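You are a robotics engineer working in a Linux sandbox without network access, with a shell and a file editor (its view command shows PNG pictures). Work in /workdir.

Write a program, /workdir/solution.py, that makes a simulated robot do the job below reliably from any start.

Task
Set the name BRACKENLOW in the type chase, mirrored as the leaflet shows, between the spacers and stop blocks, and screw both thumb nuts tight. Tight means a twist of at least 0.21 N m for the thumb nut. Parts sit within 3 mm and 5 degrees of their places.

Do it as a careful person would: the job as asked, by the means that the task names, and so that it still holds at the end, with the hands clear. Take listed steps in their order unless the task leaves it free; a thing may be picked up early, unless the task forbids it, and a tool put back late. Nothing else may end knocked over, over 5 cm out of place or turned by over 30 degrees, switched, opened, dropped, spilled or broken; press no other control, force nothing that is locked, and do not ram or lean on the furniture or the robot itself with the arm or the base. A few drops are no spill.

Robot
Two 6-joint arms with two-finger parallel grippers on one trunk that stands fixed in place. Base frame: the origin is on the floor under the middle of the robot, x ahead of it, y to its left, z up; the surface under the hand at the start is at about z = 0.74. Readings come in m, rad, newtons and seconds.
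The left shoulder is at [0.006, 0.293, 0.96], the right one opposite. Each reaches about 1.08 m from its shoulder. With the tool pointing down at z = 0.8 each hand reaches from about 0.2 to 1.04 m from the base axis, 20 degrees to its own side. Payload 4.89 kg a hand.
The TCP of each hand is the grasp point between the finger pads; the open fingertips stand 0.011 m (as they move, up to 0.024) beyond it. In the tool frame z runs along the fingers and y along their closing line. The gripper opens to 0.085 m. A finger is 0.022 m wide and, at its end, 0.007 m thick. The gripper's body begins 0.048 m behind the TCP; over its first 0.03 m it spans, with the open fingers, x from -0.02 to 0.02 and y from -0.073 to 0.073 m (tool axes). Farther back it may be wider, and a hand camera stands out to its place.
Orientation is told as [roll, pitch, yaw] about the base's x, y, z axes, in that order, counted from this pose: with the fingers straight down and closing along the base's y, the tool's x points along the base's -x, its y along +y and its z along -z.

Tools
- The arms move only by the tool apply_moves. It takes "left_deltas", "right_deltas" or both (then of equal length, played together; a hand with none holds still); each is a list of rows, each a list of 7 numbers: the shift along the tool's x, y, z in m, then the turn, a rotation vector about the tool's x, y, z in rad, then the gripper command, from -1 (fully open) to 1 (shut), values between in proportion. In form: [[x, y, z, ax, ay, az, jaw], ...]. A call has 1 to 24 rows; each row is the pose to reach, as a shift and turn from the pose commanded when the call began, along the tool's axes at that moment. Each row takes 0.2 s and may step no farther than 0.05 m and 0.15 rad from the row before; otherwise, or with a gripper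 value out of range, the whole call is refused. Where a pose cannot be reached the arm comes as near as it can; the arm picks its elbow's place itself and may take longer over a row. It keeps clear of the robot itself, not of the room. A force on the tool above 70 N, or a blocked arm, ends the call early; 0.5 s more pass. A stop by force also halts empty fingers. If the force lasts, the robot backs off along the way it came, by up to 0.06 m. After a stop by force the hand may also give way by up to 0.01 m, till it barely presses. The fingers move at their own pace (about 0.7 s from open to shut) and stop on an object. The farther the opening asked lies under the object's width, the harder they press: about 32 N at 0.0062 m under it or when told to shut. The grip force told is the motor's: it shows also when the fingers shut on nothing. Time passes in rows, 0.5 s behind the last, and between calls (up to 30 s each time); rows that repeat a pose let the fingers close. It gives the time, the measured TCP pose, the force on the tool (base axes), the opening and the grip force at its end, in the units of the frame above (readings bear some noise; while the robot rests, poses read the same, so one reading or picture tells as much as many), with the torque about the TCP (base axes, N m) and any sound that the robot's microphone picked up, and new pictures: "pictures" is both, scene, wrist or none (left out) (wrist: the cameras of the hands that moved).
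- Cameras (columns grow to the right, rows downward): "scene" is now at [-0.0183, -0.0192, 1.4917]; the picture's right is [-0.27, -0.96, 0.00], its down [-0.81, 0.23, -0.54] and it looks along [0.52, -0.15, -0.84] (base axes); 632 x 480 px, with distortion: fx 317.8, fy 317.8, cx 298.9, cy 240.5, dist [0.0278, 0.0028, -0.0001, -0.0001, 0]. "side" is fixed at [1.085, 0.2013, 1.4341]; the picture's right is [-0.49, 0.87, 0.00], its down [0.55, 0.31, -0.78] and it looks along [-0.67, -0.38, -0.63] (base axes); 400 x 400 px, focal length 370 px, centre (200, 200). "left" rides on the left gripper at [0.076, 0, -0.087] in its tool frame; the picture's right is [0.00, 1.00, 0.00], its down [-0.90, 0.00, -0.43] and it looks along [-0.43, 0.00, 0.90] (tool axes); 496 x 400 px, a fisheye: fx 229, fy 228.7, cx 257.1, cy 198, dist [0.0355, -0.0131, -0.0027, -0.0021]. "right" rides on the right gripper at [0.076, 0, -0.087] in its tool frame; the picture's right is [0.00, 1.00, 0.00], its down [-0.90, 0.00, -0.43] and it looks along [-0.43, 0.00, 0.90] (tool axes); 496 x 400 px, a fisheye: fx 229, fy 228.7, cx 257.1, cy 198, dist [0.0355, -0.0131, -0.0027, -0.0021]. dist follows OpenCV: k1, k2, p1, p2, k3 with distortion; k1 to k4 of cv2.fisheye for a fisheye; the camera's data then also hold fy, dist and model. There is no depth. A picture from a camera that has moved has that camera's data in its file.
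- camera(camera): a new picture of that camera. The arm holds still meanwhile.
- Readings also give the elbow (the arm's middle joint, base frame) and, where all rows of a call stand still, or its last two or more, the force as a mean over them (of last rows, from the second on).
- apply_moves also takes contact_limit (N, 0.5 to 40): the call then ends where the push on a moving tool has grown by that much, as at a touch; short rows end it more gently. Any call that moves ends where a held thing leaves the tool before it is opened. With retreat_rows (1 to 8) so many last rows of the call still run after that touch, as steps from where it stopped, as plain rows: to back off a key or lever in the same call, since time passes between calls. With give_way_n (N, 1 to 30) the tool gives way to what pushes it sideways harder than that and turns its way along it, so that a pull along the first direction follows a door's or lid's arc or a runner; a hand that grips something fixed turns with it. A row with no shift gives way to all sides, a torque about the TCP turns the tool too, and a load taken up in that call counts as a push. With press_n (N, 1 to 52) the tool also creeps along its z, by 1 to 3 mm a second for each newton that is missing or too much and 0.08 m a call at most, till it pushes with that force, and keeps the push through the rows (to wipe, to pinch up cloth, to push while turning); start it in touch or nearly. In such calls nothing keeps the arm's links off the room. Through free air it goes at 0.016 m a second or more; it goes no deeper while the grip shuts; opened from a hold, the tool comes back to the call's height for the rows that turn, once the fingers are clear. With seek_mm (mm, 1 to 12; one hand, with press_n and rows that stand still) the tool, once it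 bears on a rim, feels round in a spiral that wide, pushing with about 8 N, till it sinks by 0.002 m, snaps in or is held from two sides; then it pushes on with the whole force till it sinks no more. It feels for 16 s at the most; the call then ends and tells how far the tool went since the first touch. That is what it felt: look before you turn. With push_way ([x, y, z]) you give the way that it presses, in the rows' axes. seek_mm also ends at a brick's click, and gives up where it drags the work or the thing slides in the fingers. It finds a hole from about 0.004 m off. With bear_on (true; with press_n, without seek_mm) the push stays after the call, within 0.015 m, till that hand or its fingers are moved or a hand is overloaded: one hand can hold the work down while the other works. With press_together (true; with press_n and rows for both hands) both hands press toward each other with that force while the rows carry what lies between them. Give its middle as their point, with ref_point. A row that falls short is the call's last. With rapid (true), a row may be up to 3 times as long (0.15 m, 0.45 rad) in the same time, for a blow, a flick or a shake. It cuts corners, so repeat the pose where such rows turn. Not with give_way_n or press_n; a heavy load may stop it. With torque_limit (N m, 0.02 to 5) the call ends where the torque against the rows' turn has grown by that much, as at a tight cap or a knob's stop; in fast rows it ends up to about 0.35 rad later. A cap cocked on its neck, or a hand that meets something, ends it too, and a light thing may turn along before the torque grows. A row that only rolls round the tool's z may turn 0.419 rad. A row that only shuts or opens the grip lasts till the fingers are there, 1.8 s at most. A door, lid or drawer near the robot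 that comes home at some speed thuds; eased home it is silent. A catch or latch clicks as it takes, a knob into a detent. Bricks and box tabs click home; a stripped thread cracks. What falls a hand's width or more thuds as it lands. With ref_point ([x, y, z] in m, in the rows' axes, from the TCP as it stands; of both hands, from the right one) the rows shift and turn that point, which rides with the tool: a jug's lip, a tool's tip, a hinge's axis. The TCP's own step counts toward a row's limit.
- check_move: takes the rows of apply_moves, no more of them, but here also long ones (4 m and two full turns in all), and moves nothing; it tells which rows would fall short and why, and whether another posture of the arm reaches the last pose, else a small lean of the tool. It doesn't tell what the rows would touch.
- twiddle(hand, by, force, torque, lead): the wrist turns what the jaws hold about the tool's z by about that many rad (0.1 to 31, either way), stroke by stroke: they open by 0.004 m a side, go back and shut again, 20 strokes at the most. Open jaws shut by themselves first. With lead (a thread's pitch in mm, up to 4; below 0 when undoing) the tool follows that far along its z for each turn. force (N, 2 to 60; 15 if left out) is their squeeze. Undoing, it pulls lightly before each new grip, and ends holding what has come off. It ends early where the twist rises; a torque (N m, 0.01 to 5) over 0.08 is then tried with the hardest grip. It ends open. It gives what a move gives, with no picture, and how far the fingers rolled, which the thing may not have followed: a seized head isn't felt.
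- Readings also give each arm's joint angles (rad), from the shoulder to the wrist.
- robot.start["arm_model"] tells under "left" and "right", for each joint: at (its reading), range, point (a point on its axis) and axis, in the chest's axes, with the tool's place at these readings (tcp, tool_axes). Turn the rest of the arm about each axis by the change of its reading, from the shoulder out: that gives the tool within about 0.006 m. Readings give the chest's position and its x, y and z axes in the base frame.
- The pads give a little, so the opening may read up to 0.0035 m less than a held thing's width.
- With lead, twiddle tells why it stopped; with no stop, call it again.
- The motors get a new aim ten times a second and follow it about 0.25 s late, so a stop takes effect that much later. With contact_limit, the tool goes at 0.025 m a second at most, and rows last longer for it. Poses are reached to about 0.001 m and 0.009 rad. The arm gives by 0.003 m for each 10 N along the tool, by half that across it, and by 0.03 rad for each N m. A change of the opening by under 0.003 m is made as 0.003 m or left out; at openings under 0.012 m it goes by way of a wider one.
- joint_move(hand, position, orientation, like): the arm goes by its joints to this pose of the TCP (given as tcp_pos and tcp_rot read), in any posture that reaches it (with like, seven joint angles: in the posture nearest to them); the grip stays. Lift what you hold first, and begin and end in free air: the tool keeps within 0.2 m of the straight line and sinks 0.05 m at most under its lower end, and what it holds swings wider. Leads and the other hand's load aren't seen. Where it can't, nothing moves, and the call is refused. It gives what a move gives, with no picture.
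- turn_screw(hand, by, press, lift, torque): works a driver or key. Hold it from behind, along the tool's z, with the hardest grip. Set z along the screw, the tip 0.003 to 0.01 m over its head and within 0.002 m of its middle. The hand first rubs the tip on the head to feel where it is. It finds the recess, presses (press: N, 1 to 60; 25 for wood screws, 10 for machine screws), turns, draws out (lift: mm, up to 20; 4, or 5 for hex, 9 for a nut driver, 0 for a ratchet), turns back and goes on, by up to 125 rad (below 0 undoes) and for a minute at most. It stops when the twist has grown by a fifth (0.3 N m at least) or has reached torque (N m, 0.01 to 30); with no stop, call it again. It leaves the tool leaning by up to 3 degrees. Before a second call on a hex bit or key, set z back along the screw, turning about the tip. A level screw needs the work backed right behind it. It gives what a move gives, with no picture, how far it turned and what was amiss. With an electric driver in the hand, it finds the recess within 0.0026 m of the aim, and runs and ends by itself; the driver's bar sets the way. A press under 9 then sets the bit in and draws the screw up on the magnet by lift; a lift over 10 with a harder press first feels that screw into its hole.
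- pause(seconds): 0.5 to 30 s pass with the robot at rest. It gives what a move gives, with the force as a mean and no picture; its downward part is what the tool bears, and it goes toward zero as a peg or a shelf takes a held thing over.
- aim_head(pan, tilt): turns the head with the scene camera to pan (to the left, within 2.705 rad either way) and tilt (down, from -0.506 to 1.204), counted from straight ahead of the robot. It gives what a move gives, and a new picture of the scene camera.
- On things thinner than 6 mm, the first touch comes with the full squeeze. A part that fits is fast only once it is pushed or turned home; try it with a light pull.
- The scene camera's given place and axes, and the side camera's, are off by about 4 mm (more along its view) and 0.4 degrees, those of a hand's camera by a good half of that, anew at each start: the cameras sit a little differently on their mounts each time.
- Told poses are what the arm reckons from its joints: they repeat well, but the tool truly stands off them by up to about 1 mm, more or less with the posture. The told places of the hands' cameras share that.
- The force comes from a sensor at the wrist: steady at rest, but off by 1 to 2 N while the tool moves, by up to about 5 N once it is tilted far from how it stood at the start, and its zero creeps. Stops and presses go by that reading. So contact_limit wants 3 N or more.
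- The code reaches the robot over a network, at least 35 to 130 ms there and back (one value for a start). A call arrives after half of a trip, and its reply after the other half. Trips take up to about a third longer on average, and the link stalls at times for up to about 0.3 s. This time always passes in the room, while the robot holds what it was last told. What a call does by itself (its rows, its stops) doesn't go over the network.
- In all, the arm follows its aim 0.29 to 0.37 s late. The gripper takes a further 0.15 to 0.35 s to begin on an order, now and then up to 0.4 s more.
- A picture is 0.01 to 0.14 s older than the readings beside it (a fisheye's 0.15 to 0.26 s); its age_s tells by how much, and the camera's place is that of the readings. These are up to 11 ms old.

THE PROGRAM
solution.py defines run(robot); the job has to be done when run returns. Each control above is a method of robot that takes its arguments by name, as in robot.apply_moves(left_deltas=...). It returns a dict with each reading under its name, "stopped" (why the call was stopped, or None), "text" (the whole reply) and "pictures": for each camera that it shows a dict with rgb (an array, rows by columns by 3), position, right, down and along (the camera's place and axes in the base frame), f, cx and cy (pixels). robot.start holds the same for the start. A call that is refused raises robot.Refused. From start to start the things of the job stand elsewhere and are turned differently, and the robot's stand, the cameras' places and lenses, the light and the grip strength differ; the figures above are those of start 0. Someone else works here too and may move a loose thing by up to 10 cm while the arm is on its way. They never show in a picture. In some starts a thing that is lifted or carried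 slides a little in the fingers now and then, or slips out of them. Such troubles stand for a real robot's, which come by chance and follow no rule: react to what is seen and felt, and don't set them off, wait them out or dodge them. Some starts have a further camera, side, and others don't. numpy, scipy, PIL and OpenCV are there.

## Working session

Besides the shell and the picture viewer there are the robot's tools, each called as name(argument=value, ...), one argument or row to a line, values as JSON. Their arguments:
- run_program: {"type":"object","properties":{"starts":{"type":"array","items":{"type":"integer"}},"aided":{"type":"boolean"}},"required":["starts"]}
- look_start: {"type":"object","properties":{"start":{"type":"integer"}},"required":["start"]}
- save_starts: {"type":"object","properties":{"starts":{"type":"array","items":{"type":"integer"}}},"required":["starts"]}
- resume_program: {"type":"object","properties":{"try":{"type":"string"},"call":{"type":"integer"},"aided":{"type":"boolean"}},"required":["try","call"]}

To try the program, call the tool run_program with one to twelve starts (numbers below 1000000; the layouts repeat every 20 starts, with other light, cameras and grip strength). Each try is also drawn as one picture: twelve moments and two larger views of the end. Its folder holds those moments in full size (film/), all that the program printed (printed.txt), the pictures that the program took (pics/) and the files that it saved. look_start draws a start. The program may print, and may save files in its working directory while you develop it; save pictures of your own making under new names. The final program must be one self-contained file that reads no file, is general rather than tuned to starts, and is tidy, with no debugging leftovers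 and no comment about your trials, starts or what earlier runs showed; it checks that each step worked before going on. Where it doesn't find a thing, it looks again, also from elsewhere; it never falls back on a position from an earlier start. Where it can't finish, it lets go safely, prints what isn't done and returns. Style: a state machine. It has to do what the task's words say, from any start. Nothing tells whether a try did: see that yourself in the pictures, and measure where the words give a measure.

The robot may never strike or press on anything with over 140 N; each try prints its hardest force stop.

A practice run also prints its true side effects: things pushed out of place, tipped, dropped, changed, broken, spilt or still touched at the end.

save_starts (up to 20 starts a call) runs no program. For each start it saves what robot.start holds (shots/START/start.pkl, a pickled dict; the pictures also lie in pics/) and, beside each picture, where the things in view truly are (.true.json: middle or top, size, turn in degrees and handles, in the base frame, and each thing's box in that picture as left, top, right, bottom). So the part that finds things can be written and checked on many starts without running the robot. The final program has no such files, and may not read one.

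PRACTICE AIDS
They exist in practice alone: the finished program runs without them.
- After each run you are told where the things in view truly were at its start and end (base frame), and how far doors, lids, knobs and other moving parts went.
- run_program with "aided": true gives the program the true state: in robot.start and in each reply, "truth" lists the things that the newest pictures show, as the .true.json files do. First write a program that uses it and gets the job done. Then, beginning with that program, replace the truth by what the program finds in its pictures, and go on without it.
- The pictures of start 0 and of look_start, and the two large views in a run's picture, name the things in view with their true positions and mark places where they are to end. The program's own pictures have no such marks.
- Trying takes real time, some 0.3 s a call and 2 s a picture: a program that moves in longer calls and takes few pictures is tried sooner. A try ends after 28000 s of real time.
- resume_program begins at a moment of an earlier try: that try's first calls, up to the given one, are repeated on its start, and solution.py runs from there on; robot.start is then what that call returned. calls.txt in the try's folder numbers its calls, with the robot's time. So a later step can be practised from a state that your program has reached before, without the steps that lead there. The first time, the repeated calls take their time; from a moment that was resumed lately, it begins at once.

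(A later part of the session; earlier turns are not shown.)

```bash
cd /workdir && cat src/p30_model.py src/p35_find.py
```

```text
# ---------------------------------------------------------------- models

class Glyph:
    """The bright face of a letter, to be correlated with pictures."""

    REACH, TURNS = 16, 48

    def __init__(self, letter):
        self.image = np.zeros((161, 161), np.float32)
        rings = [np.array([point.split(",") for point in ring.split()], float)
                 for ring in GLYPHS[letter].split("/")]
        cv2.fillPoly(self.image, [np.int32((ring / 2.5 + 80) * 16) for ring in rings], 1, shift=4)
        self.image = cv2.GaussianBlur(self.image, (0, 0), 2)
        self.half = SIZES[letter] / 2 - [0.5 * MM, 0.5 * MM, 0]
        self.points = plane_grid(pose([0, 0, self.half[2]]), *self.half[:2], MM).reshape(-1, 3)
        self.values = self.ink(self.points[None])[0]

    def ink(self, points):
        return sample(self.image, points[..., :2] / (0.25 * MM) + 80)

    def templates(self):
        """For each turn, the normalised glyph and its extent on a millimetre grid."""
        for turn in np.arange(self.TURNS) * 2 * np.pi / self.TURNS:
            points = plane_grid(pose(yaw=-turn), self.REACH * MM, self.REACH * MM, MM)
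            extent = (np.abs(points[..., :2]) <= self.half[:2]).all(-1)
            ink = extent * (self.ink(points) - self.ink(points)[extent].mean())
            yield ink.ravel() / np.linalg.norm(ink), extent.ravel()

    def score(self, view, poses):
        gold, seen = view.flat(view.gold, transform(poses, self.points))
        count = seen.sum(-1, keepdims=True) + 1e-6
        gold, ink = (seen * (values - (seen * values).sum(-1, keepdims=True) / count)
                     for values in (gold, self.values))
        spread = np.sqrt(((gold ** 2).sum(-1) + 9 * count[:, 0]) * (ink ** 2).sum(-1))
        return (gold * ink).sum(-1) / (spread + 1e-6) * np.minimum(2 * seen.mean(-1), 1)


class Solid:
    """The edges of a body, to be matched with colour steps in pictures."""

    def __init__(self, edges, spacing):
        rows = []
        for start, end, face, other_face in edges:
            length = np.linalg.norm(end - start)
            count = max(round(length / spacing), 1)
            rows += [(start + (end - start) * (k + 0.5) / count, (end - start) / length,
                      face, other_face) for k in range(count)]
        self.points, self.directions, *self.faces = map(np.array, zip(*rows))

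    def contrasts(self, view, poses, width=1.2):
        """The colour step across each edge point, and how much each one counts."""
        points = transform(poses, self.points)
        pixels = view.project(points)
        along = view.project(transform(poses, self.points + MM * self.directions)) - pixels
        across = along[..., ::-1] * [-width, width]
        across /= np.linalg.norm(along, axis=-1, keepdims=True) + 1e-9
        step = sample(view.colour, pixels + across) - sample(view.colour, pixels - across)
        step = np.linalg.norm(step, axis=-1)
        sight = relative(poses, view.camera)[:, None, :3, 3] - self.points
        facing = sum(((sight * face).sum(-1) > 0).astype(int) for face in self.faces)
        heights = points[..., 2]
        sunk = (heights < RIM) & (heights.min(-1, keepdims=True) > FLOOR / 2)
        return step / (step + 0.25), np.array([0, 1, 0.5])[facing] * (view.shows(pixels) & ~sunk)

    def score(self, view, poses):
        contrast, weight = self.contrasts(view, poses)
        return (contrast * weight).sum(-1) / np.maximum(weight.sum(-1), 12)


def rim_edges(corners, height, up):
    """The level edges where the wall round anticlockwise corners meets a face."""
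    corners = np.c_[corners, np.full(len(corners), height)]
    for start, end in zip(corners, np.roll(corners, -1, 0)):
        yield start, end, np.cross(end - start, [0, 0, 1]), np.array([0, 0, up])


def part_edges(kind):
    length, depth, height = SIZES[kind]
    corners = circle(length / 2, 32) if kind == "nut" else rectangle(length, depth)
    for up in (1, -1):
        yield from rim_edges(corners, up * height / 2, up)
        if kind in HOLE_RADII:
            for start, end, _, face in rim_edges(circle(HOLE_RADII[kind], 12), up * height / 2, up):
                yield start, end, face, np.zeros(3)
    if kind != "nut":
        for x, y in corners:
            yield (np.array([x, y, -height / 2]), np.array([x, y, height / 2]),
                   np.array([x, 0, 0]), np.array([0, y, 0]))


GLYPH_MODELS = {letter: Glyph(letter) for letter in NAME}
SOLIDS = {kind: Solid(part_edges(kind), 2.5 * MM) for kind in SIZES}
SOLIDS["chase"] = Solid([*rim_edges(rectangle(CHASE_LENGTH, CHASE_WIDTH), RIM, 1),
                         *rim_edges(rectangle(CHASE_LENGTH, CHASE_WIDTH), 0, -1)], 4 * MM)
INKS, EXTENTS = (np.array(column, np.float32).T for column in zip(
    *(template for glyph in GLYPH_MODELS.values() for template in glyph.templates())))


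def read_letter(view, top, reach=7):
    """The letter whose face is seen near a point: its name, pose and likeness."""
    side = 2 * Glyph.REACH + 1
    half = (Glyph.REACH + reach) * MM
    patch, _ = view.flat(view.gold, plane_grid(pose(top), half, half, MM))
    windows = np.lib.stride_tricks.sliding_window_view(patch, (side, side)).reshape(-1, side ** 2)
    counts = EXTENTS.sum(0)
    spread = windows ** 2 @ EXTENTS - (windows @ EXTENTS) ** 2 / counts + 9 * counts
    likeness = (windows @ INKS / np.sqrt(spread)).reshape(2 * reach + 1, 2 * reach + 1, len(NAME), -1)
    row, column, index, turn = np.unravel_index(likeness.argmax(), likeness.shape)
    centre = top + np.array([(column - reach) * MM, (row - reach) * MM, -TYPE_HEIGHT / 2])
    return NAME[index], pose(centre, turn * 2 * np.pi / Glyph.TURNS), float(likeness.max())


# ---------------------------------------------------------------- finding things

@dataclass(eq=False)
class Part:
    """A loose part; its pose is that of the middle of its body."""

    kind: str
    pose: np.ndarray
    match: float = 0.0

    @property
    def position(self):
        return self.pose[:3, 3]

    @property
    def fits(self):
        return self.match > (0.78 if self.kind in NAME else 0.44)

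    @property
    def half_height(self):
        return np.abs(self.pose[2, :3]) @ SIZES[self.kind] / 2

    @property
    def bottom(self):
        return self.position[2] - self.half_height

    @property
    def top(self):
        return self.position[2] + self.half_height

    def outline(self):
        """Its shadow on the mat."""
        if self.kind == "nut":
            return self.position[:2] + circle(SIZES["nut"][0] / 2, 12)
        corners = np.array(list(itertools.product((-0.5, 0.5), repeat=3))) * SIZES[self.kind]
        return cv2.convexHull(np.float32(transform(self.pose, corners)[:, :2]))[:, 0]


def chase_obstacles(chase):
    """The outline and height of the chase's body, shaft, handle and studs."""
    pieces = [(rectangle(CHASE_LENGTH, CHASE_WIDTH), RIM),
              (rectangle(SHAFT_WIDTH, SHAFT_LENGTH) + [0, SHAFT_Y], RIM),
              (rectangle(HANDLE_WIDTH, HANDLE_LENGTH) + [0, HANDLE_Y], HANDLE_WIDTH)]
    pieces += [(circle(4 * MM, 8) + [x, 0], STUD_TOP) for x in (STUD_X, -STUD_X)]
    return [(laid_out(chase, outline), top) for outline, top in pieces]


def best_views(views, point, count):
    """The views that show a point most nearly from above."""
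    around = point + np.c_[circle(15 * MM, 4), np.zeros(4)]
    showing = [view for view in views if view.shows(view.project(around)).all()]
    return sorted(showing, key=lambda view: distance(view.camera[:3, 3], point))[:count]


def fit_in_frame(views, kind, start, frame, spans, steps):
    """The part that best fits the views, searched from a start along a frame's axes."""
    attitude = relative(frame, start)
    models = [(GLYPH_MODELS[kind], 1), (SOLIDS[kind], 0.5)] if kind in NAME else [(SOLIDS[kind], 1)]

    def score(frames, models=models):
        return sum(weight * model.score(view, frames @ attitude)
                   for view in views for model, weight in models) / len(views)

    frame, _ = best_pose(score, frame, spans, steps)
    return Part(kind, frame @ attitude, float(score(frame[None], models[:1])[0]))


def fit_part(views, kind, start, reach=2 * MM, turn=0.1):
    """The part that best fits the views near a pose, shifted and turned on the level."""
    frame = pose(start[:3, 3], yaw_of(start[:3, [np.abs(start[2, :2]).argmin()]]))
    stride = max(0.8 * MM, reach / 4)
    twist = 0 if kind == "nut" else max(0.06, turn / 10)
    return fit_in_frame(views, kind, start, frame, [reach, reach, 0, 0, 0, turn],
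                        [stride, stride, 0, 0, 0, twist])


class Map:
    """Several views blended into one picture from straight above."""

    CELL, HEIGHT = 1.5 * MM, 20 * MM

    def __init__(self, views, centre, half_x, half_y):
        self.views, self.frame = views, pose([*centre[:2], self.HEIGHT])
        self.points = plane_grid(self.frame, half_x, half_y, self.CELL)
        total, weights = np.zeros(self.points.shape), np.zeros(self.points.shape[:2])
        for view in views:
            rgb, seen = view.flat(view.rgb, self.points)
            sight = view.camera[:3, 3] - self.points
            weight = seen * (sight[..., 2] / np.linalg.norm(sight, axis=-1)) ** 16
            total += weight[..., None] * rgb
            weights += weight
        self.rgb = np.float32(total / (weights[..., None] + 1e-12))
        self.seen = weights > 1e-3
        green = greenness(cv2.blur(self.rgb, (2, 2))) > 0.08
        mat = cv2.morphologyEx(np.uint8(green), cv2.MORPH_CLOSE, np.ones((51, 51)))
        border = (cv2.dilate(mat, np.ones((15, 15))) > mat) & self.seen
        table = np.median(tint(self.rgb)[border], 0) if border.any() else np.inf
        on_table = (np.linalg.norm(tint(self.rgb) - table, axis=-1) < 0.08) & (mat == 0)
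        self.things = np.float32(~(self.seen & (green | on_table)))
        self.things = cv2.morphologyEx(self.things, cv2.MORPH_OPEN, np.ones((3, 3)))

    def cells(self, points):
        return (points[..., :2] - self.points[0, 0, :2]) / self.CELL

    def erase(self, outline):
        cells = np.int32(np.round(self.cells(outline)))
        cv2.fillConvexPoly(self.things, cells, 0)
        cv2.polylines(self.things, [cells], True, 0, 3)

    def find_chase(self):
        """The chase's pose, or None."""
        body = plane_grid(pose(), 0.15, 0.02, 0.01).reshape(-1, 3)[::2]
        rim = Solid(rim_edges(rectangle(CHASE_LENGTH + 0.02, CHASE_WIDTH + 0.02), 0, 1), 0.015)
        things = cv2.GaussianBlur(self.things, (0, 0), 3)

        def score(poses):
            inside, outside = (sample(things, self.cells(transform(poses, points))).mean(-1)
                               for points in (body, rim.points))
            return inside - outside

        spans = np.maximum(self.points[-1, -1] - self.frame[:3, 3] - 0.05, 0)
        rough, match = best_pose(score, self.frame, [*spans[:2], 0, 0, 0, np.pi / 2],
                                 [0.016, 0.012, 0, 0, 0, 0.1])
        sides = [pose([*rough[:2, 3], 0], yaw_of(rough) + turn) for turn in (0, np.pi)]
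        grip = plane_grid(pose([0, HANDLE_Y, 0]), 0.004, 0.024, 0.004)
        redness = [sample(tint(self.rgb)[..., 0], self.cells(transform(side, grip))).mean()
                   for side in sides]
        if match < 0.6 or max(redness) < 0.15:
            return None
        return fit_chase(self.views, sides[np.argmax(redness)], 3 * MM)[0]

    def find_parts(self, kinds):
        """The parts of these kinds that show as spots on the map, the clearest first."""
        parts = []
        around = cv2.blur(self.things, (45, 45))
        for _ in range(30):
            clearness = cv2.GaussianBlur(self.things, (0, 0), 4) * (around < 0.5) - around
            if clearness.max() < 0.2:
                break
            point = self.points[np.unravel_index(clearness.argmax(), clearness.shape)]
            part = identify(best_views(self.views, point, 2), point, kinds)
            self.erase(point[:2] + circle(7 * MM, 8))
            if part:
                self.erase(part.outline())
                parts.append(part)
        return parts


def fit_chase(views, start, reach):
    """The chase's pose that best fits the views near a start, and how well it does."""
    ends = transform(start, [[side * CHASE_LENGTH / 2, 0, RIM] for side in (1, -1)])
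    lengthwise = any(distance(view.camera[:3, 3], end) < 0.1
                     for end in ends for view in best_views(views, end, 1))

    def score(poses):
        found = [SOLIDS["chase"].contrasts(view, poses) for view in views]
        return sum((contrast * weight).sum(-1) for contrast, weight in found) / sum(
            weight.sum(-1) + 1 for _, weight in found)

    return best_pose(score, start, [reach * lengthwise, reach, 0, 0, 0, reach / 0.2],
                     [MM * lengthwise, 0.75 * MM, 0, 0, 0, 0.005])


def looks_right(part, views):
    """Whether a fitted part matches well and its upper face has the colour of its kind."""
    up = np.abs(part.pose[2, :3]).argmax()
    face = np.insert(np.r_[circle(0.28, 12), circle(0.36, 12)], up,
                     np.sign(part.pose[2, up]) / 2, axis=1)
    points = transform(part.pose, face * SIZES[part.kind])[None]
    colours = np.array([view.flat(view.colour, points)[0][0] for view in views])
    usual = np.median(colours, 1)
    even = np.linalg.norm(colours - usual[:, None], axis=-1).mean() < 0.2
    light = usual[:, 0].mean() - np.log(MAT_COLOUR.mean() + 20)
    shade = light < 0.45 if part.kind == "block" else light > -0.4
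    return part.fits and even and shade and np.abs(usual[:, 1:]).max() < 0.22


def identify(views, point, kinds):
    """The part of one of these kinds that stands upright on the mat at a point, or None."""
    if not views:
        return None
    letter, start, _ = read_letter(views[0], np.array([*point[:2], TYPE_HEIGHT]))
    part = fit_part(views[:1], letter, start, 1.6 * MM, 0.3)
    if part.fits:
        return part
    for kind in ("block", "nut", "spacer"):
        if kind in kinds:
            part = fit_part(views, kind, pose([*point[:2], SIZES[kind][2] / 2]), 6 * MM, np.pi / 2)
            if looks_right(part, views):
                return part
    return None


def calibrate(hand, views, letters):
    """Corrects the camera's mount till all views agree on the letters; gives the error left."""
    tops = np.array([transform(part.pose, [0, 0, TYPE_HEIGHT / 2]) for part in letters])
    sightings = []
    for view, (index, letter) in itertools.product(views, enumerate(letters)):
        if best_views([view], tops[index], 1) and distance(view.camera[:3, 3], tops[index]) < 0.13:
            name, start, _ = read_letter(view, tops[index], 13)
            seen = fit_part([view], name, start, MM, 0.06)
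            if name == letter.kind and seen.match > 0.85:
                top = transform(seen.pose, [0, 0, TYPE_HEIGHT / 2])
                sightings.append((view, index, view.project(top)))
    if len(sightings) < 2 * len(views):
        return np.inf
    mount = hand.mount

    def errors(unknowns):
        hand.mount = nudged(mount, unknowns[:6] * MM)
        places = tops + np.c_[unknowns[6:].reshape(-1, 2) * MM, np.zeros(len(tops))]
        pixels = [view.project(places[index]) - pixel for view, index, pixel in sightings]
        return np.r_[np.ravel(pixels), 0.04 * unknowns[:3], 0.02 * unknowns[3:]]

    result = least_squares(errors, np.zeros(6 + 2 * len(tops)), loss="soft_l1", f_scale=0.3)
    return float(np.median(np.abs(errors(result.x)[:2 * len(sightings)])))
```

```bash
cd /workdir && cat src/p37_hunt.py src/p4_hand.py src/p5_plan.py
```

```text
# ---------------------------------------------------------------- finding fallen parts

QUARTER_TURNS = nudged(np.eye(4), np.c_[np.zeros((24, 3)), Rotation.create_group("O").as_rotvec()])


class Relief:
    """The heights of all that is known round a spot, for things to come to rest on."""

    HALF = 80

    def __init__(self, spot, chase, parts):
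        self.corner = spot[:2] - self.HALF * MM
        self.heights = np.zeros((2 * self.HALF, 2 * self.HALF), np.float32)
        body, *others = chase_obstacles(chase)
        pocket = laid_out(chase, rectangle(POCKET_LENGTH, POCKET_WIDTH)), FLOOR
        others += [(part.outline(), part.top) for part in parts]
        for outline, top in [body, pocket] + sorted(others, key=lambda other: other[1]):
            cv2.fillConvexPoly(self.heights, np.int32((outline - self.corner) / MM * 16), top, shift=4)
        self.heights = cv2.erode(self.heights, np.ones((5, 5)))

    def settled(self, poses, points):
        """The poses raised or lowered till one of their points touches."""
        points = transform(poses, points)
        cells = np.clip(np.int32((points[..., :2] - self.corner) / MM + 0.5), 0, 2 * self.HALF - 1)
        poses[:, 2, 3] += (self.heights[cells[..., 1], cells[..., 0]] - points[..., 2]).max(-1)
        return poses


def stuff_of(kind, view):
    """Which pixels have a colour that a part of this kind can have."""
    red, blue = np.moveaxis(tint(view.rgb), -1, 0)
    brass = (red - blue > 0.2) & (red < 0.45)
    if kind in NAME:
        likely = brass | (view.rgb[..., 0] > 235)
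    else:
        likely = (np.abs(red - blue) < 0.22) & (greenness(view.rgb) < 0.06)
    return cv2.GaussianBlur(np.float32(likely), (0, 0), 1)


def climb(score, settle, poses, stages):
    """Lets the best poses take random steps uphill; each stage is (survivors, step size)."""
    rng = np.random.default_rng(0)
    values = np.concatenate([score(poses[i:i + 1000]) for i in range(0, len(poses), 1000)])
    for survivors, size in stages:
        order = np.argsort(-values)[:survivors]
        poses, values = poses[order], values[order]
        for _ in range(14):
            steps = rng.normal(size=(len(poses), 6)) * np.repeat([size, size / (14 * MM)], 3)
            moved = settle(nudged(poses, steps * (rng.random(steps.shape) < 0.5)))
            found = score(moved)
            poses[found > values], values = moved[found > values], np.maximum(found, values)
    return poses[np.argsort(-values)]


def hunt(views, kind, spot, relief, reach=35 * MM):
    """The best fit for a part that may lie any way up and on anything near a spot."""
    solid = Solid(part_edges(kind), 6 * MM)
    stuffs = [stuff_of(kind, view) for view in views]

    def likeness(poses, width=1.2):
        edges = filled = total = 0
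        for view, stuff in zip(views, stuffs):
            contrast, weight = solid.contrasts(view, poses, width)
            inside = sample(stuff, view.project(transform(poses, 0.8 * solid.points)))
            edges += (contrast * weight).sum(-1)
            filled += (inside * weight).sum(-1)
            total += weight.sum(-1)
        total = np.maximum(total, 12 * len(views))
        return edges / total, filled / total

    def legibility(poses):
        facing = np.array([np.clip(relative(poses, view.camera)[:, 2, 3] - 0.03, 0, 0.05)
                           for view in views])
        read = np.array([GLYPH_MODELS[kind].score(view, poses) - 0.35 for view in views])
        return (facing * read).sum(0) / (facing.sum(0) + 0.02)

    def settle(poses):
        return relief.settled(poses, solid.points)

    rng = np.random.default_rng(0)
    count = 6000
    level = nudged(np.eye(4), np.outer(rng.random(count), [0, 0, 0, 0, 0, np.pi]))
    poses = np.r_[level @ rng.choice(QUARTER_TURNS, count), np.tile(np.eye(4), (count, 1, 1))]
    poses[count:, :3, :3] = Rotation.random(count, rng).as_matrix()
    poses[:, :2, 3] = spot[:2] + rng.uniform(-reach, reach, (2 * count, 2))
    poses = climb(lambda poses: sum(likeness(poses, 3)), settle, settle(poses),
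                  [(400, 3 * MM), (150, 2 * MM), (60, 1.2 * MM)])
    poses = settle((poses[:8, None] @ QUARTER_TURNS).reshape(-1, 4, 4))
    poses = climb(lambda poses: sum(likeness(poses)) + (0.5 * legibility(poses) if kind in NAME else 0),
                  settle, poses, [(192, 1.2 * MM), (96, MM), (40, 0.6 * MM), (10, 0.3 * MM)])
    edges, filled = likeness(poses[:1])
    part = Part(kind, poses[0], float(edges[0] * filled[0]))
    part.info = float(edges[0]), float(filled[0]), float(legibility(poses[:1])[0]) if kind in NAME else 0
    return part


# ---------------------------------------------------------------- arms

FULL_OPENING = 85 * MM
FINGER_WIDTH, FINGER_THICKNESS = 22 * MM, 8 * MM
FINGERTIP = 24 * MM
HOVER = 90 * MM
WRIST_OFFSET, WRIST_RANGE = 0.134, 2.98
NEAREST, FARTHEST = 0.282, 0.89
POINTING_DOWN = np.diag([-1.0, 1.0, -1.0, 1.0])
CAMERA_MOUNT = np.array([[0, -0.9031, -0.4295, 0.0755], [1, 0, 0, 0],
                         [0, -0.4295, 0.9031, -0.0872], [0, 0, 0, 1]])


class Trouble(Exception):
    """A step did not go as planned."""


def tool_pose(position, yaw, lean=0.0):
    """The tool pointing down, turned by yaw and leant about its closing line."""
    return nudged(pose(position, yaw) @ POINTING_DOWN, [0, 0, 0, 0, lean, 0])


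class Hand:
    """One arm with its gripper and camera."""

    def __init__(self, robot, side):
        self.robot, self.side = robot, side
        self.inward = 1 if side == "right" else -1
        chest = np.array(robot.start["chest position"])
        self.shoulder = chest + robot.start["arm_model"][side]["point"][0]
        self.other_shoulder = self.shoulder * [1, -1, 1]
        self.mount, self.mat_height = CAMERA_MOUNT, TABLE_HEIGHT
        self.calibrated = False
        self.jaw = -1.0
        self.read(robot.start)
        self.adopt_measured_pose()

    def read(self, reply):
        self.position = reply[self.side + "_tcp_pos"] - np.array([0, 0, self.mat_height])
        self.tool = pose(self.position)
        self.tool[:3, :3] = Rotation.from_euler("xyz", reply[self.side + "_tcp_rot"]).as_matrix()
        self.tool = self.tool @ POINTING_DOWN
        self.force = np.array(reply[self.side + "_ft_force"])
        self.torque = np.array(reply[self.side + "_wrist_torque"])
        self.opening = reply[self.side + "_grip_width"]
        self.joints = reply[self.side + "_joint angles"]
        return reply

    def adopt_measured_pose(self):
        """Takes the measured pose as the commanded one, as the robot does after feeling."""
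        self.aim = self.tool.copy()
        rough = self.inward * (self.joints[0] - self.joints[-1])
        self.yaw = rough + wrap(yaw_of(self.tool[:3, [1]]) - np.pi / 2 - rough)
        self.lean = float(np.arctan2(self.tool[2, 0], -self.tool[2, 2]))

    def reaches(self, point):
        return NEAREST < distance(point, self.shoulder) < FARTHEST

    def within_reach(self, point):
        """The nearest level place to a point that the hand can get to."""
        arm = np.array(point[:2]) - self.shoulder[:2]
        radius = np.linalg.norm(arm)
        return self.shoulder[:2] + arm * np.clip(radius, NEAREST + MM, FARTHEST - MM) / radius

    def heading(self, point):
        """The tool's yaw over a point with the wrist in the middle of its range."""
        radius = max(distance(point, self.shoulder), WRIST_OFFSET)
        bearing = np.arctan2(point[1] - self.shoulder[1], point[0] - self.shoulder[0])
        return float(bearing - self.inward * np.arcsin(WRIST_OFFSET / radius))

    def wrist_yaw(self, point, yaw):
        """The yaw plus the whole turns with which the wrist gets there, or None."""
        turn = wrap(yaw - self.heading(point))
        return self.heading(point) + turn if abs(turn) < WRIST_RANGE else None

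    def rows(self, poses):
        steps = relative(self.aim, np.array(poses))
        turns = Rotation.from_matrix(steps[:, :3, :3]).as_rotvec()
        return [[*map(float, step[:3, 3]), *map(float, turn), self.jaw]
                for step, turn in zip(steps, turns)]

    def path(self, position, yaw, lean, step):
        start = np.array([*self.aim[:3, 3], self.yaw, self.lean])
        change = np.array([*position, yaw, lean]) - start
        count = np.ceil(max(np.linalg.norm(change[:3]) / step, np.hypot(*change[3:]) / 0.13, 1))
        path = [start + change * (k + 1) / count for k in range(int(count))]
        for row in path[:-1] if distance(position, start) > 0.02 else []:
            row[:2] = self.within_reach(row)
        return path

    def play(self, poses, **options):
        return self.read(self.robot.apply_moves(**{self.side + "_deltas": self.rows(poses)},
                                                **options))

    def move(self, position=None, yaw=None, lean=None, step=0.035, rest=0, **options):
        """Goes along a straight line; a stop leaves the aim where the tool got."""
        position = self.aim[:3, 3] if position is None else position
        path = self.path(position, self.yaw if yaw is None else yaw,
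                         self.lean if lean is None else lean, step)
        while path:
            leg, path = path[:20], path[20:]
            poses = [tool_pose(row[:3], *row[3:]) for row in leg]
            if path:
                reply = self.play(poses, **{**options, "pictures": "none"})
            else:
                reply = self.play(poses + poses[-1:] * rest, **options)
            if reply["stopped"] or np.linalg.norm(self.position - leg[-1][:3]) > 4 * MM:
                self.adopt_measured_pose()
                return {**reply, "stopped": reply["stopped"] or "the arm fell short"}
            self.aim, (self.yaw, self.lean) = poses[-1], leg[-1][3:]
            if np.linalg.norm(self.force) < 3:
                self.aim[:3, 3] += 0.25 * (self.position - self.aim[:3, 3])
        return reply

    def go(self, *where, **options):
        """A move through free air, which nothing should stop."""
        reply = self.move(*where, **options)
        if reply["stopped"]:
            raise Trouble(f"the {self.side} hand's move ended early: {reply['stopped']}")
        return reply

    def rise(self, height):
        if self.aim[2, 3] < height - MM:
            self.go([*self.aim[:2, 3], height], step=0.015)

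    def look(self, *where, **options):
        reply = self.go(*where, rest=3, pictures="wrist", **options)
        return View(reply["pictures"][self.side], self)

    def look_down(self, spot, yaw, height=HOVER, step=0.035):
        """Takes a picture with the camera as nearly over a spot as the arm allows."""
        place = self.within_reach(spot[:2] + CAMERA_MOUNT[0, 3] * direction(yaw))
        turn = np.clip(wrap(yaw - self.heading(place)), -WRIST_RANGE, WRIST_RANGE)
        return self.look([*place, height], self.heading(place) + turn, 0.0, step=step)

    def lower(self, height, step=1.5 * MM, limit=4):
        """Goes straight down to a height; tells whether it got there without a touch."""
        return not self.move([*self.aim[:2, 3], height], step=step, contact_limit=limit)["stopped"]

    def feel_mat(self, spot):
        """Learns the mat's height with the fingertips."""
        self.grip(20 * MM)
        self.go([*spot, HOVER], self.heading(spot), 0.0)
        self.lower(FINGERTIP + 8 * MM, 5 * MM)
        self.lower(FINGERTIP - 20 * MM)
        self.press(2)
        error = self.position[2] - FINGERTIP
        self.rise(HOVER)
        self.grip(FULL_OPENING)
        if abs(error) > 15 * MM:
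            raise Trouble("the mat is not where it should be felt")
        self.mat_height += error
        self.aim[2, 3] -= error

    @property
    def holding(self):
        return self.jaw == 1 and self.opening > 8 * MM

    def grip(self, opening):
        """Moves the fingers to an opening; zero shuts them with full force."""
        self.jaw = float(np.clip(1 - 2 * opening / FULL_OPENING, -1, 1))
        self.play([self.aim])

    def press(self, force, rows=3, **options):
        reply = self.play([self.aim] * rows, press_n=force, **options)
        self.adopt_measured_pose()
        return reply


# ---------------------------------------------------------------- planning

TIP_HEIGHT, NUT_TIP_HEIGHT, SHALLOW_GRIP = 12.5 * MM, 4 * MM, 5.5 * MM
FINGER_MARGIN = 1.5 * MM
ROOM_FOR_LAST = 1.0 * MM


@dataclass(eq=False)
class Slot:
    """A place at x along the chase; seat is the pose in which its part was last seen there."""

    kind: str
    x: float
    seat: np.ndarray = None

    @property
    def on_stud(self):
        return self.kind in HOLE_RADII

    def pose(self, x=None):
        bottom = FLOOR + (SIZES["block"][2] if self.kind == "nut" else 0)
        return pose([self.x if x is None else x, 0, bottom + SIZES[self.kind][2] / 2],
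                    np.pi * (self.kind in NAME))

    def face(self, side):
        return self.seat[0, 3] + side * SIZES[self.kind][0] / 2


def lay_out_line():
    """The slots from the W's end to the B's, with the slack shared evenly."""
    kinds = ["block", "spacer", *NAME[::-1], "spacer", "block"]
    lengths = np.array([SIZES[kind][0] for kind in kinds])
    pitches = (lengths[1:] + lengths[:-1]) / 2
    pitches += (2 * STUD_X - pitches.sum()) / len(pitches)
    return [Slot(kind, STUD_X - x) for kind, x in zip(kinds, np.r_[0, pitches.cumsum()])]


@dataclass
class Fitting:
    """How a part goes into its slot: lowered at entry, then slid along to home."""

    entry: float
    home: float
    finger_shift: float
    tip_height: float
    snug: bool = False


@dataclass
class Grasp:
    """Where a hand takes a part; without a turn it only serves to set the part aside."""

    hand: Hand
    position: np.ndarray
    yaw: float
    width: float
    opening: float
    direct: bool


def plan_fitting(line, slot):
    """Keeps the fingers clear of the slot's neighbours, or above them where it is snug."""
    if slot.on_stud:
        return Fitting(slot.x, slot.x, 0.0, NUT_TIP_HEIGHT if slot.kind == "nut" else TIP_HEIGHT)
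    index = line.index(slot)
    length, _, height = SIZES[slot.kind]
    upper = line[index - 1].face(-1)
    lower = next(other for other in line[index + 1:] if other.seat is not None).face(1)
    overhang = max(FINGER_WIDTH / 2 + FINGER_MARGIN - length / 2, 0)
    if upper - lower - length < 10 * MM:
        middle = (upper + lower) / 2
        return Fitting(middle, middle, overhang, height - SHALLOW_GRIP, snug=True)
    home = slot.x + ROOM_FOR_LAST * index / (len(line) - 3)
    return Fitting(min(home, upper - length / 2) - 3 * MM, home, -overhang, TIP_HEIGHT)


def widest_opening(position, yaw, width, obstacles):
    """The opening with which both fingers get down beside a part, or None."""
    frame = pose(position, yaw)
    tip = position[2] - FINGERTIP
    near = [outline for outline, top in obstacles if top > tip - 1.2 * MM]
    for play in (5 * MM, 3.5 * MM, 2 * MM):
        reach = width / 2 + (play + FINGER_THICKNESS) / 2
        finger = rectangle(FINGER_WIDTH, FINGER_THICKNESS + play)
        fingers = [laid_out(frame, finger + [0, side * reach]) for side in (1, -1)]
        if all(gap(finger, outline) > FINGER_MARGIN for finger in fingers for outline in near):
            return width + 2 * play
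    return None


def strain(hand, position, yaw):
    """How far the wrist must turn for a pose; infinite where the hand cannot take it."""
    wrist = hand.wrist_yaw(position, yaw)
    camera = position[:2] - CAMERA_MOUNT[0, 3] * direction(yaw)
    if wrist is None or not hand.reaches(position) or distance(camera, hand.other_shoulder) < 0.17:
        return np.inf
    return abs(wrist - hand.heading(position))


def direct_grasps(hand, part, goal, fitting):
    """Grasps from which the part can go straight to its goal: cost, position, yaw, width."""
    height = part.bottom + fitting.tip_height + FINGERTIP
    if part.kind == "nut":
        for yaw in hand.heading(part.position) + np.arange(-6, 6) * np.pi / 6:
            cost = strain(hand, part.position, yaw) + (0 if hand.reaches(goal[:, 3]) else np.inf)
            yield cost, np.array([*part.position[:2], height]), yaw, SIZES["nut"][0]
        return
    line_yaw = yaw_of(goal) - np.pi * (part.kind in NAME)
    there = goal[:2, 3] + fitting.finger_shift * direction(line_yaw)
    flips = (0, np.pi) if part.kind in ("block", "spacer") else (0,)
    for flip, turn in itertools.product(flips, (0, np.pi)):
        along = yaw_of(part.pose) + flip + line_yaw - yaw_of(goal)
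        here = part.position[:2] + fitting.finger_shift * direction(along)
        cost = 0.3 * strain(hand, here, along + turn) + strain(hand, there, line_yaw + turn)
        yield cost, np.array([*here, height]), along + turn, DEPTH


def side_grasps(hand, part):
    """All other grasps, the deep and centred ones cheapest: cost, position, yaw, width."""
    length, depth, _ = SIZES[part.kind]
    tips = {part.bottom + (NUT_TIP_HEIGHT if part.kind == "nut" else TIP_HEIGHT): 0,
            part.top - 4.5 * MM: 3}
    for quarter, shift, tip in itertools.product(range(4), np.arange(-3, 4) * 3 * MM, tips):
        yaw = yaw_of(part.pose) + quarter * np.pi / 2
        here = part.position[:2] + shift * direction(yaw)
        cost = 0.3 * strain(hand, here, yaw) + abs(shift) / (3 * MM) + tips[tip]
        yield cost, np.array([*here, tip + FINGERTIP]), yaw, length if quarter % 2 else depth


def plan_grasp(hands, part, goal, fitting, obstacles):
    """The best grasp with room for the fingers, by the first hand that has one."""
    obstacles = [(outline, top) for outline, top in obstacles
                 if gap(outline, part.outline()) < 30 * MM]
    for direct, hand in itertools.product((True, False), hands):
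        options = direct_grasps(hand, part, goal, fitting) if direct else side_grasps(hand, part)
        for cost, position, yaw, width in sorted(options, key=lambda option: option[0]):
            opening = np.isfinite(cost) and widest_opening(position, yaw, width, obstacles)
            if opening:
                return Grasp(hand, position, hand.wrist_yaw(position, yaw), width, opening, direct)
    raise Trouble(f"there is no room to take the {part.kind}")


def free_spot(mat, obstacles, hands, near):
    """A place on the mat with room all round it that the hands reach, close to a point."""
    spots = plane_grid(pose([*mat.mean(0), 0]), 0.3, 0.3, 0.01).reshape(-1, 3)[:, :2]

    def inside(outline, spot):
        return cv2.pointPolygonTest(np.float32(outline), tuple(map(float, spot)), True)

    def merit(spot):
        room = min([inside(mat, spot) + 0.01] + [-inside(outline, spot) for outline, _ in obstacles])
        reached = sum(hand.reaches(spot + step) for hand in hands for step in circle(0.015, 4))
        return 10 * min(room, 0.045) + 0.1 * reached - distance(spot, near)

    return max((spot for spot in spots if inside(mat, spot) > 0.02), key=merit)
```

```bash
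cd /workdir && cat src/p6_job.py src/dev_log.py
```

```text
# ---------------------------------------------------------------- the job

SURVEY_HEIGHT = 103 * MM
CARRY_CLEARANCE = 52 * MM
CARRY_STEP = 0.02
REST_PLACES = {"right": (0.55, -0.33, 0.46), "left": (0.5, 0.33, 0.36)}
THREAD_LEAD, THREAD_TOP, NUT_TORQUE = 1.25, 40 * MM, 0.3
MOST_TROUBLES = 6


class Job:
    """The state machine: each state is a method that returns the next one."""

    def __init__(self, robot):
        self.robot = robot
        self.right, self.left = self.hands = [Hand(robot, "right"), Hand(robot, "left")]
        self.hand = self.left
        self.line = lay_out_line()
        self.steps = [self.line[0], self.line[-1], *self.line[1:-1],
                      Slot("nut", STUD_X), Slot("nut", -STUD_X)]
        self.mat = self.chase = self.slot = self.part = self.grasp = self.held = None
        self.loose = []
        self.troubles = 0

    def run(self):
        state = self.locate_mat
        while state:
            try:
                state = state()
            except (Trouble, self.robot.Refused) as trouble:
                print(f"{state.__name__}: {trouble}")
                self.troubles += 1
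                state = self.recover if self.troubles < MOST_TROUBLES else self.finish

    # What is known of the scene.

    def placed(self):
        return [Part(slot.kind, self.chase @ slot.seat) for slot in self.steps
                if slot.seat is not None]

    def obstacles(self, but=None):
        parts = [part for part in self.loose + self.placed() if part is not but]
        return chase_obstacles(self.chase) + [(part.outline(), part.top) for part in parts]

    def read_views(self, views, kinds):
        """Finds the chase and the loose parts anew."""
        overview = Map(views, self.mat.mean(0), *(np.ptp(self.mat, axis=0) / 2 + 0.06))
        chase = overview.find_chase()
        if chase is None:
            raise Trouble("the chase is not to be seen")
        self.chase = chase
        for outline, _ in chase_obstacles(chase):
            overview.erase(outline)
        self.loose = overview.find_parts(kinds)

    def follow_chase(self, view):
        """Refines the chase's pose from a close view."""
        chase, match = fit_chase([view], self.chase, 2.5 * MM)
        debug('chase', match, relative(self.chase, chase))
        here = [self.slot.x, 0, 0]
        if match < 0.4 or distance(transform(chase, here), transform(self.chase, here)) > 1.5 * MM:
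            end = transform(self.chase, [np.copysign(CHASE_LENGTH / 2, self.slot.x), 0, 0])
            other = self.hand.look_down(end, self.hand.yaw, self.hand.aim[2, 3], CARRY_STEP)
            chase, match = fit_chase([view, other], self.chase, 5 * MM)
            debug('chase again', match, relative(self.chase, chase))
            if match < 0.45:
                raise Trouble("the chase is no longer where it was")
        self.chase = chase

    # The hands.

    def park(self, hand):
        place = REST_PLACES[hand.side]
        hand.rise(max(SURVEY_HEIGHT, min(place[2], 0.36)))
        hand.go(place, 0.0, 0.0)

    def take_over(self, hand):
        """Brings a hand over the mat once the other one is out of the way."""
        if hand is not self.hand:
            self.park(self.hand)
            self.hand = hand
            middle = hand.within_reach(self.mat.mean(0))
            hand.go([*middle, max(hand.aim[2, 3], 0.25)], hand.heading(middle), 0.0)

    def calibrate_hand(self, views=()):
        """Feels the mat and looks at the letters from several sides."""
        hand = self.hand
        hand.feel_mat(free_spot(self.mat, self.obstacles(), [hand], self.chase[:2, 3]))
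        letters = [part for part in self.loose + self.placed() if part.kind in NAME]
        if len(letters) < 4:
            raise Trouble("too few letters are to be seen")
        middle = np.median([part.position[:2] for part in letters], 0)
        views = list(views)
        for turn, shift in ((-2.3, 0), (-0.8, -0.05), (-0.8, 0.05), (0.8, 0), (2.3, 0)):
            views.append(hand.look_down(middle + [shift, 0], hand.heading(middle) + turn))
        error = calibrate(hand, views, letters)
        debug('calibrated', hand.side, error, hand.mat_height, relative(CAMERA_MOUNT, hand.mount))
        if error > 0.4:
            raise Trouble(f"the {hand.side} camera's views do not agree")
        hand.calibrated = True

    def carried(self):
        """The held part where the hand is aiming now."""
        return Part(self.part.kind, self.hand.aim @ self.held)

    def height_for(self, bottom):
        """The tool's height at which the held part's foot is at a given height."""
        return self.hand.aim[2, 3] + bottom - self.carried().bottom

    def release(self):
        self.hand.grip(self.grasp.width + 8 * MM)
        self.hand.rise(HOVER)

    # The states.

    def locate_mat(self):
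        picture = self.robot.start["pictures"]["scene"]
        for pan in (-0.3, 0.0, -0.6, 0.4):
            self.mat = find_mat(picture)
            if self.mat is not None:
                return self.survey
            self.park(self.left)
            picture = self.robot.aim_head(pan=pan, tilt=1.0)["pictures"]["scene"]
        raise Trouble("the mat is not to be seen")

    def survey(self):
        self.take_over(self.right)
        self.hand.grip(FULL_OPENING)
        low, high = self.mat.min(0), self.mat.max(0)
        xs = np.linspace(low[0] + 0.05, high[0] - 0.07, 4)
        spots = [(x, low[1] + 0.1) for x in xs[::-1]] + [(x, high[1] - 0.09) for x in xs]
        self.hand.go([*self.hand.aim[:2, 3], max(self.hand.aim[2, 3], SURVEY_HEIGHT)], lean=0.0)
        views = [self.hand.look_down(np.array(spot), 0.0, SURVEY_HEIGHT) for spot in spots]
        if not self.hand.calibrated:
            self.read_views(views, SIZES)
            self.calibrate_hand(views)
        self.read_views(views, SIZES)
        debug('found', [(p.kind, p.position[:2].round(3).tolist()) for p in self.loose])
        return self.choose

    def choose(self):
        """Picks the leaflet's next step, a part for it and the hand to do it with."""
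        self.slot = next((slot for slot in self.steps if slot.seat is None), None)
        if self.slot is None:
            return self.finish
        self.fitting = plan_fitting(self.line, self.slot)
        goal = self.chase @ self.slot.pose(self.fitting.entry)
        parts = [part for part in self.loose if part.kind == self.slot.kind]
        if not parts:
            raise Trouble(f"no loose {self.slot.kind} is to be seen")
        self.part = min(parts, key=lambda part: distance(part.position, goal[:, 3]))
        if self.part.kind == "O" and self.part.pose[:3, 0] @ goal[:3, 0] < 0:
            self.part.pose = self.part.pose @ pose(yaw=np.pi)
        self.grasp = plan_grasp(self.hands, self.part, goal, self.fitting, self.obstacles(self.part))
        self.take_over(self.grasp.hand)
        if not self.hand.calibrated:
            self.calibrate_hand()
        return self.look_at_part

    def look_at_part(self):
        """Makes sure that the part is still there and plans the grasp from close by."""
        spot = self.part.position[:2] - 0.02 * direction(self.grasp.yaw)
        view = self.hand.look_down(spot, self.grasp.yaw)
        seen = fit_part([view], self.part.kind, self.part.pose, 3.2 * MM, 0.12)
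        debug('look', seen.kind, seen.match, relative(self.part.pose, seen.pose))
        if not seen.fits:
            raise Trouble(f"the {seen.kind} is no longer where it was")
        self.part.pose = seen.pose
        goal = self.chase @ self.slot.pose(self.fitting.entry)
        self.grasp = plan_grasp([self.hand], self.part, goal, self.fitting, self.obstacles(self.part))
        return self.pick

    def pick(self):
        hand, grasp = self.hand, self.grasp
        hand.grip(grasp.opening)
        hand.go([*grasp.position[:2], HOVER], grasp.yaw)
        if not (hand.lower(self.part.top + FINGERTIP + 6 * MM, 5 * MM)
                and hand.lower(grasp.position[2], 2.5 * MM)):
            raise Trouble(f"the fingers met something on the way to the {self.part.kind}")
        hand.grip(0)
        debug('grip', hand.opening, hand.force, hand.position - grasp.position, grasp.direct)
        if not -3.5 * MM < hand.opening - grasp.width < 2 * MM:
            hand.grip(grasp.opening)
            raise Trouble(f"the fingers did not close on the {self.part.kind}")
        self.loose.remove(self.part)
        self.held = relative(hand.tool, self.part.pose)
        self.held[1, 3] = 0
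        self.held[:3, :3] = (relative(hand.tool, pose(yaw=hand.yaw))[:3, :3] @ pose(
            yaw=np.round((yaw_of(self.part.pose) - hand.yaw) / (np.pi / 2)) * np.pi / 2)[:3, :3])
        hand.rise(max(HOVER, self.height_for(CARRY_CLEARANCE)))
        if not grasp.direct:
            return self.set_aside
        return self.carry

    def set_aside(self):
        """Stands the held part on a free spot, lined up for the next grasp."""
        hand = self.hand
        spot = free_spot(self.mat, self.obstacles(), self.hands, hand.position)
        turn = yaw_of(self.chase @ self.slot.pose()) - yaw_of(self.carried().pose)
        yaws = [hand.yaw + turn + quarter * np.pi / 2 for quarter in range(4)]
        yaw = min(yaws, key=lambda yaw: strain(hand, spot, yaw) + 3 * abs(wrap(yaw - yaws[0])))
        hand.go([*spot, hand.aim[2, 3]], hand.wrist_yaw(spot, yaw), step=CARRY_STEP)
        hand.lower(self.height_for(12 * MM), 5 * MM)
        hand.lower(self.height_for(-3 * MM))
        self.part.pose = self.carried().pose
        self.part.pose[2, 3] = self.part.half_height
        self.release()
        self.loose.append(self.part)
        return self.choose

    def tool_over_slot(self):
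        """The tool's level place and yaw that put the held part over its entry."""
        goal = self.chase @ self.slot.pose(self.fitting.entry)
        carried = self.carried()
        turn = yaw_of(goal) - yaw_of(carried.pose)
        turns = {"nut": np.arange(12) * np.pi / 6}.get(
            carried.kind, (turn, turn + np.pi) if carried.kind in ("block", "spacer") else (turn,))
        options = [(goal[:2, 3] + laid_out(pose(yaw=turn), self.hand.aim[:2, 3] - carried.position[:2]),
                    self.hand.yaw + turn) for turn in turns]
        if self.fitting.finger_shift:
            wanted = goal[:2, 3] + self.fitting.finger_shift * self.chase[:2, 0]
            options = [min(options, key=lambda option: distance(option[0], wanted))]
        place, yaw = min(options, key=lambda option: strain(self.hand, *option))
        return place, self.hand.heading(place) + wrap(yaw - self.hand.heading(place))

    def carry(self):
        """Takes the part to the chase and looks at both before it goes in."""
        hand = self.hand
        place, yaw = self.tool_over_slot()
        view = hand.look_down(place - 0.02 * direction(yaw), yaw, hand.aim[2, 3], CARRY_STEP)
        if not hand.holding:
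            raise Trouble(f"the {self.part.kind} has slipped out of the fingers")
        start = hand.tool @ self.held
        frame = nudged(hand.tool, [*self.held[:3, 3], 0, 0, 0])
        self.follow_chase(view)
        if not self.slot.on_stud:
            before = self.line[self.line.index(self.slot) - 1]
            seen = fit_part([view], before.kind, self.chase @ before.seat, 3.2 * MM)
            debug('before', seen.kind, seen.match, relative(self.chase @ pose([before.seat[0, 3],0,0]), seen.pose @ pose(yaw=np.pi*(seen.kind in NAME))))
        view = view.of_load()
        seen = fit_in_frame([view], self.part.kind, start, frame, [3 * MM, 0, 0, 0, 0, 0], [0.6 * MM, 0, 0, 0, 0, 0])
        free = fit_in_frame([view], self.part.kind, start, frame, [4 * MM, 0, 4 * MM, 0, 0.2, 0], [MM, 0, MM, 0, 0.05, 0])
        debug('held', seen.match, relative(frame, seen.pose @ relative(start, frame)), free.match, relative(frame, free.pose @ relative(start, frame)))
        if distance(seen.position, start[:3, 3]) > 1.8 * MM:
            print("slid", self.part.kind)
            return self.set_aside
        return self.start_nut if self.slot.kind == "nut" else self.insert

    def insert(self):
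        """Lowers the part into the pocket, feeling for it if need be, and pushes it home."""
        hand, fitting = self.hand, self.fitting
        place, yaw = self.tool_over_slot()
        hand.go([*place, hand.aim[2, 3]], yaw, step=CARRY_STEP)
        depth = FLOOR + SHOULDER_HEIGHT - fitting.tip_height if fitting.snug else FLOOR + 0.5 * MM
        if not self.slot.on_stud:
            hand.lower(self.height_for(36 * MM), 4 * MM)
        for seeks_left in (2, 1, 0):
            if hand.lower(self.height_for(depth)) or self.carried().bottom < RIM - 3 * MM:
                break
            bottom = self.carried().bottom
            debug('stopped at', bottom, hand.force, hand.torque)
            if not seeks_left or not (self.slot.on_stud or bottom < RIM + 3 * MM):
                raise Trouble(f"the {self.part.kind} does not go into the chase")
            reply = hand.press(6, seek_mm=2)
            debug('seek', reply['stopped'], self.carried().bottom, relative(self.chase, self.carried().pose))
        if not hand.holding:
            raise Trouble(f"the {self.part.kind} has slipped out of the fingers")
        debug('down', hand.force, relative(self.chase, self.carried().pose))
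        for _ in range(3):
            left = fitting.home - relative(self.chase, hand.tool @ self.held)[0, 3]
            if fitting.home == fitting.entry or left < 0.55 * MM:
                break
            reply = hand.move(hand.aim[:3, 3] + left * self.chase[:3, 0], step=0.6 * MM, contact_limit=4)
            debug('pushed', bool(reply['stopped']), fitting.home - relative(self.chase, hand.tool @ self.held)[0, 3], hand.force)
        self.release()
        return self.check_seat

    def check_seat(self):
        """Looks from the side, where a part that stands too high seems out of line."""
        expected = self.chase @ self.slot.pose(self.fitting.home)
        spot = expected[:2, 3] + 0.08 * self.chase[:2, 1] - 0.02 * direction(self.hand.yaw)
        view = self.hand.look_down(spot, self.hand.yaw)
        self.follow_chase(view)
        seen = fit_part([view], self.slot.kind, expected, 3.2 * MM)
        debug('seat', seen.kind, seen.match, relative(self.chase @ pose([self.fitting.home,0,0]), seen.pose @ pose(yaw=np.pi*(seen.kind in NAME))))
        if not seen.fits or distance(seen.position, expected[:3, 3]) > 2.2 * MM:
            raise Trouble(f"the {seen.kind} does not sit in its place")
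        self.slot.seat = self.slot.pose(None if self.slot.on_stud else relative(self.chase, seen.pose)[0, 3])
        return self.choose

    def start_nut(self):
        """Sets the nut on its stud and turns it till the thread takes."""
        hand = self.hand
        place, yaw = self.tool_over_slot()
        hand.go([*place, hand.aim[2, 3]], yaw + 1.0, step=CARRY_STEP)
        hand.lower(self.height_for(THREAD_TOP - 2 * MM))
        debug('nut down', self.carried().bottom, hand.force)
        if self.carried().bottom > THREAD_TOP + 2 * MM:
            reply = hand.press(5, seek_mm=2)
            debug('seek', reply['stopped'], self.carried().bottom, relative(self.chase, self.carried().pose))
        hand.play([nudged(hand.aim, [0, 0, 0, 0, 0, 0.2 * k]) for k in range(1, 16)], press_n=4)
        hand.adopt_measured_pose()
        debug('turned', self.carried().bottom, hand.force, hand.torque)
        if self.carried().bottom > THREAD_TOP + 1.5 * MM:
            raise Trouble("the nut does not take the thread")
        return self.tighten

    def tighten(self):
        hand = self.hand
        stud = transform(self.chase, [self.slot.x, 0, 0])
        for _ in range(8):
            reply = hand.read(self.robot.twiddle(hand=hand.side, by=25, force=20,
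                                                 torque=NUT_TORQUE, lead=THREAD_LEAD))
            hand.adopt_measured_pose()
            hand.jaw = 1 - 2 * hand.opening / FULL_OPENING
            debug('twiddle', reply['stopped'], reply['fingers rolled'], relative(self.chase, hand.tool)[:3, 3], hand.lean)
            hand.go([*stud[:2], 38 * MM + FINGERTIP], lean=0.0, step=2 * MM)
            if "rose to the torque" in reply["text"]:
                break
        hand.grip(0)
        yaw = hand.yaw
        reply = hand.move(yaw=yaw - 0.39, torque_limit=0.25)
        debug('proof', reply['stopped'], hand.yaw - yaw, hand.torque)
        hand.grip(40 * MM)
        hand.rise(HOVER)
        return self.check_seat

    def recover(self):
        if not self.hand.holding:
            self.hand.grip(self.hand.opening + 4 * MM)
        self.hand.rise(SURVEY_HEIGHT)
        if self.hand.holding:
            return self.set_aside
        return self.survey if self.mat is not None else self.locate_mat

    def finish(self):
        self.hand.rise(0.25)
        undone = [slot.kind for slot in self.steps if slot.seat is None]
        print("Not done: " + ", ".join(undone) if undone else "The name is set and locked.")


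def run(robot):
    Job(robot).run()


import pickle as _pickle, time as _time
class _Rec:
    def __init__(s, robot):
        s._r = robot; s.start = robot.start; s.Refused = robot.Refused; s.log = [dict(name='start', kw={}, reply=robot.start)]
    def __getattr__(s, name):
        fn = getattr(s._r, name)
        def call(**kw):
            r = fn(**kw); s.log.append(dict(name=name, kw=kw, reply=r)); return r
        return call
_run = run
def run(robot):
    rec = _Rec(robot); _LOG.append(rec); t = _time.process_time()
    try: _run(rec)
    finally:
        print('cpu', round(_time.process_time() - t, 1))
        _pickle.dump(rec.log, open('log.pkl', 'wb'))
def debug(*a):
    out=[]
    for x in a:
        if isinstance(x,np.ndarray) and x.shape==(4,4):
            out.append('['+' '.join(f'{v:.1f}' for v in x[:3,3]*1e3)+' | '+' '.join(f'{v:.0f}' for v in Rotation.from_matrix(x[:3,:3]).as_rotvec()*1e3)+']')
        elif isinstance(x,np.ndarray): out.append(str(np.round(x,4).tolist()))
        elif isinstance(x,float): out.append(f'{x:.4f}')
        else: out.append(str(x))
    _dbg.write(f"#{len(_LOG[0].log)-1} "+' '.join(out)+'\n'); _dbg.flush()
_dbg=open('debug.txt','w')
_LOG=[]
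_print=print
def print(*a):
    _print(*a); debug('PRINT',*a)
```

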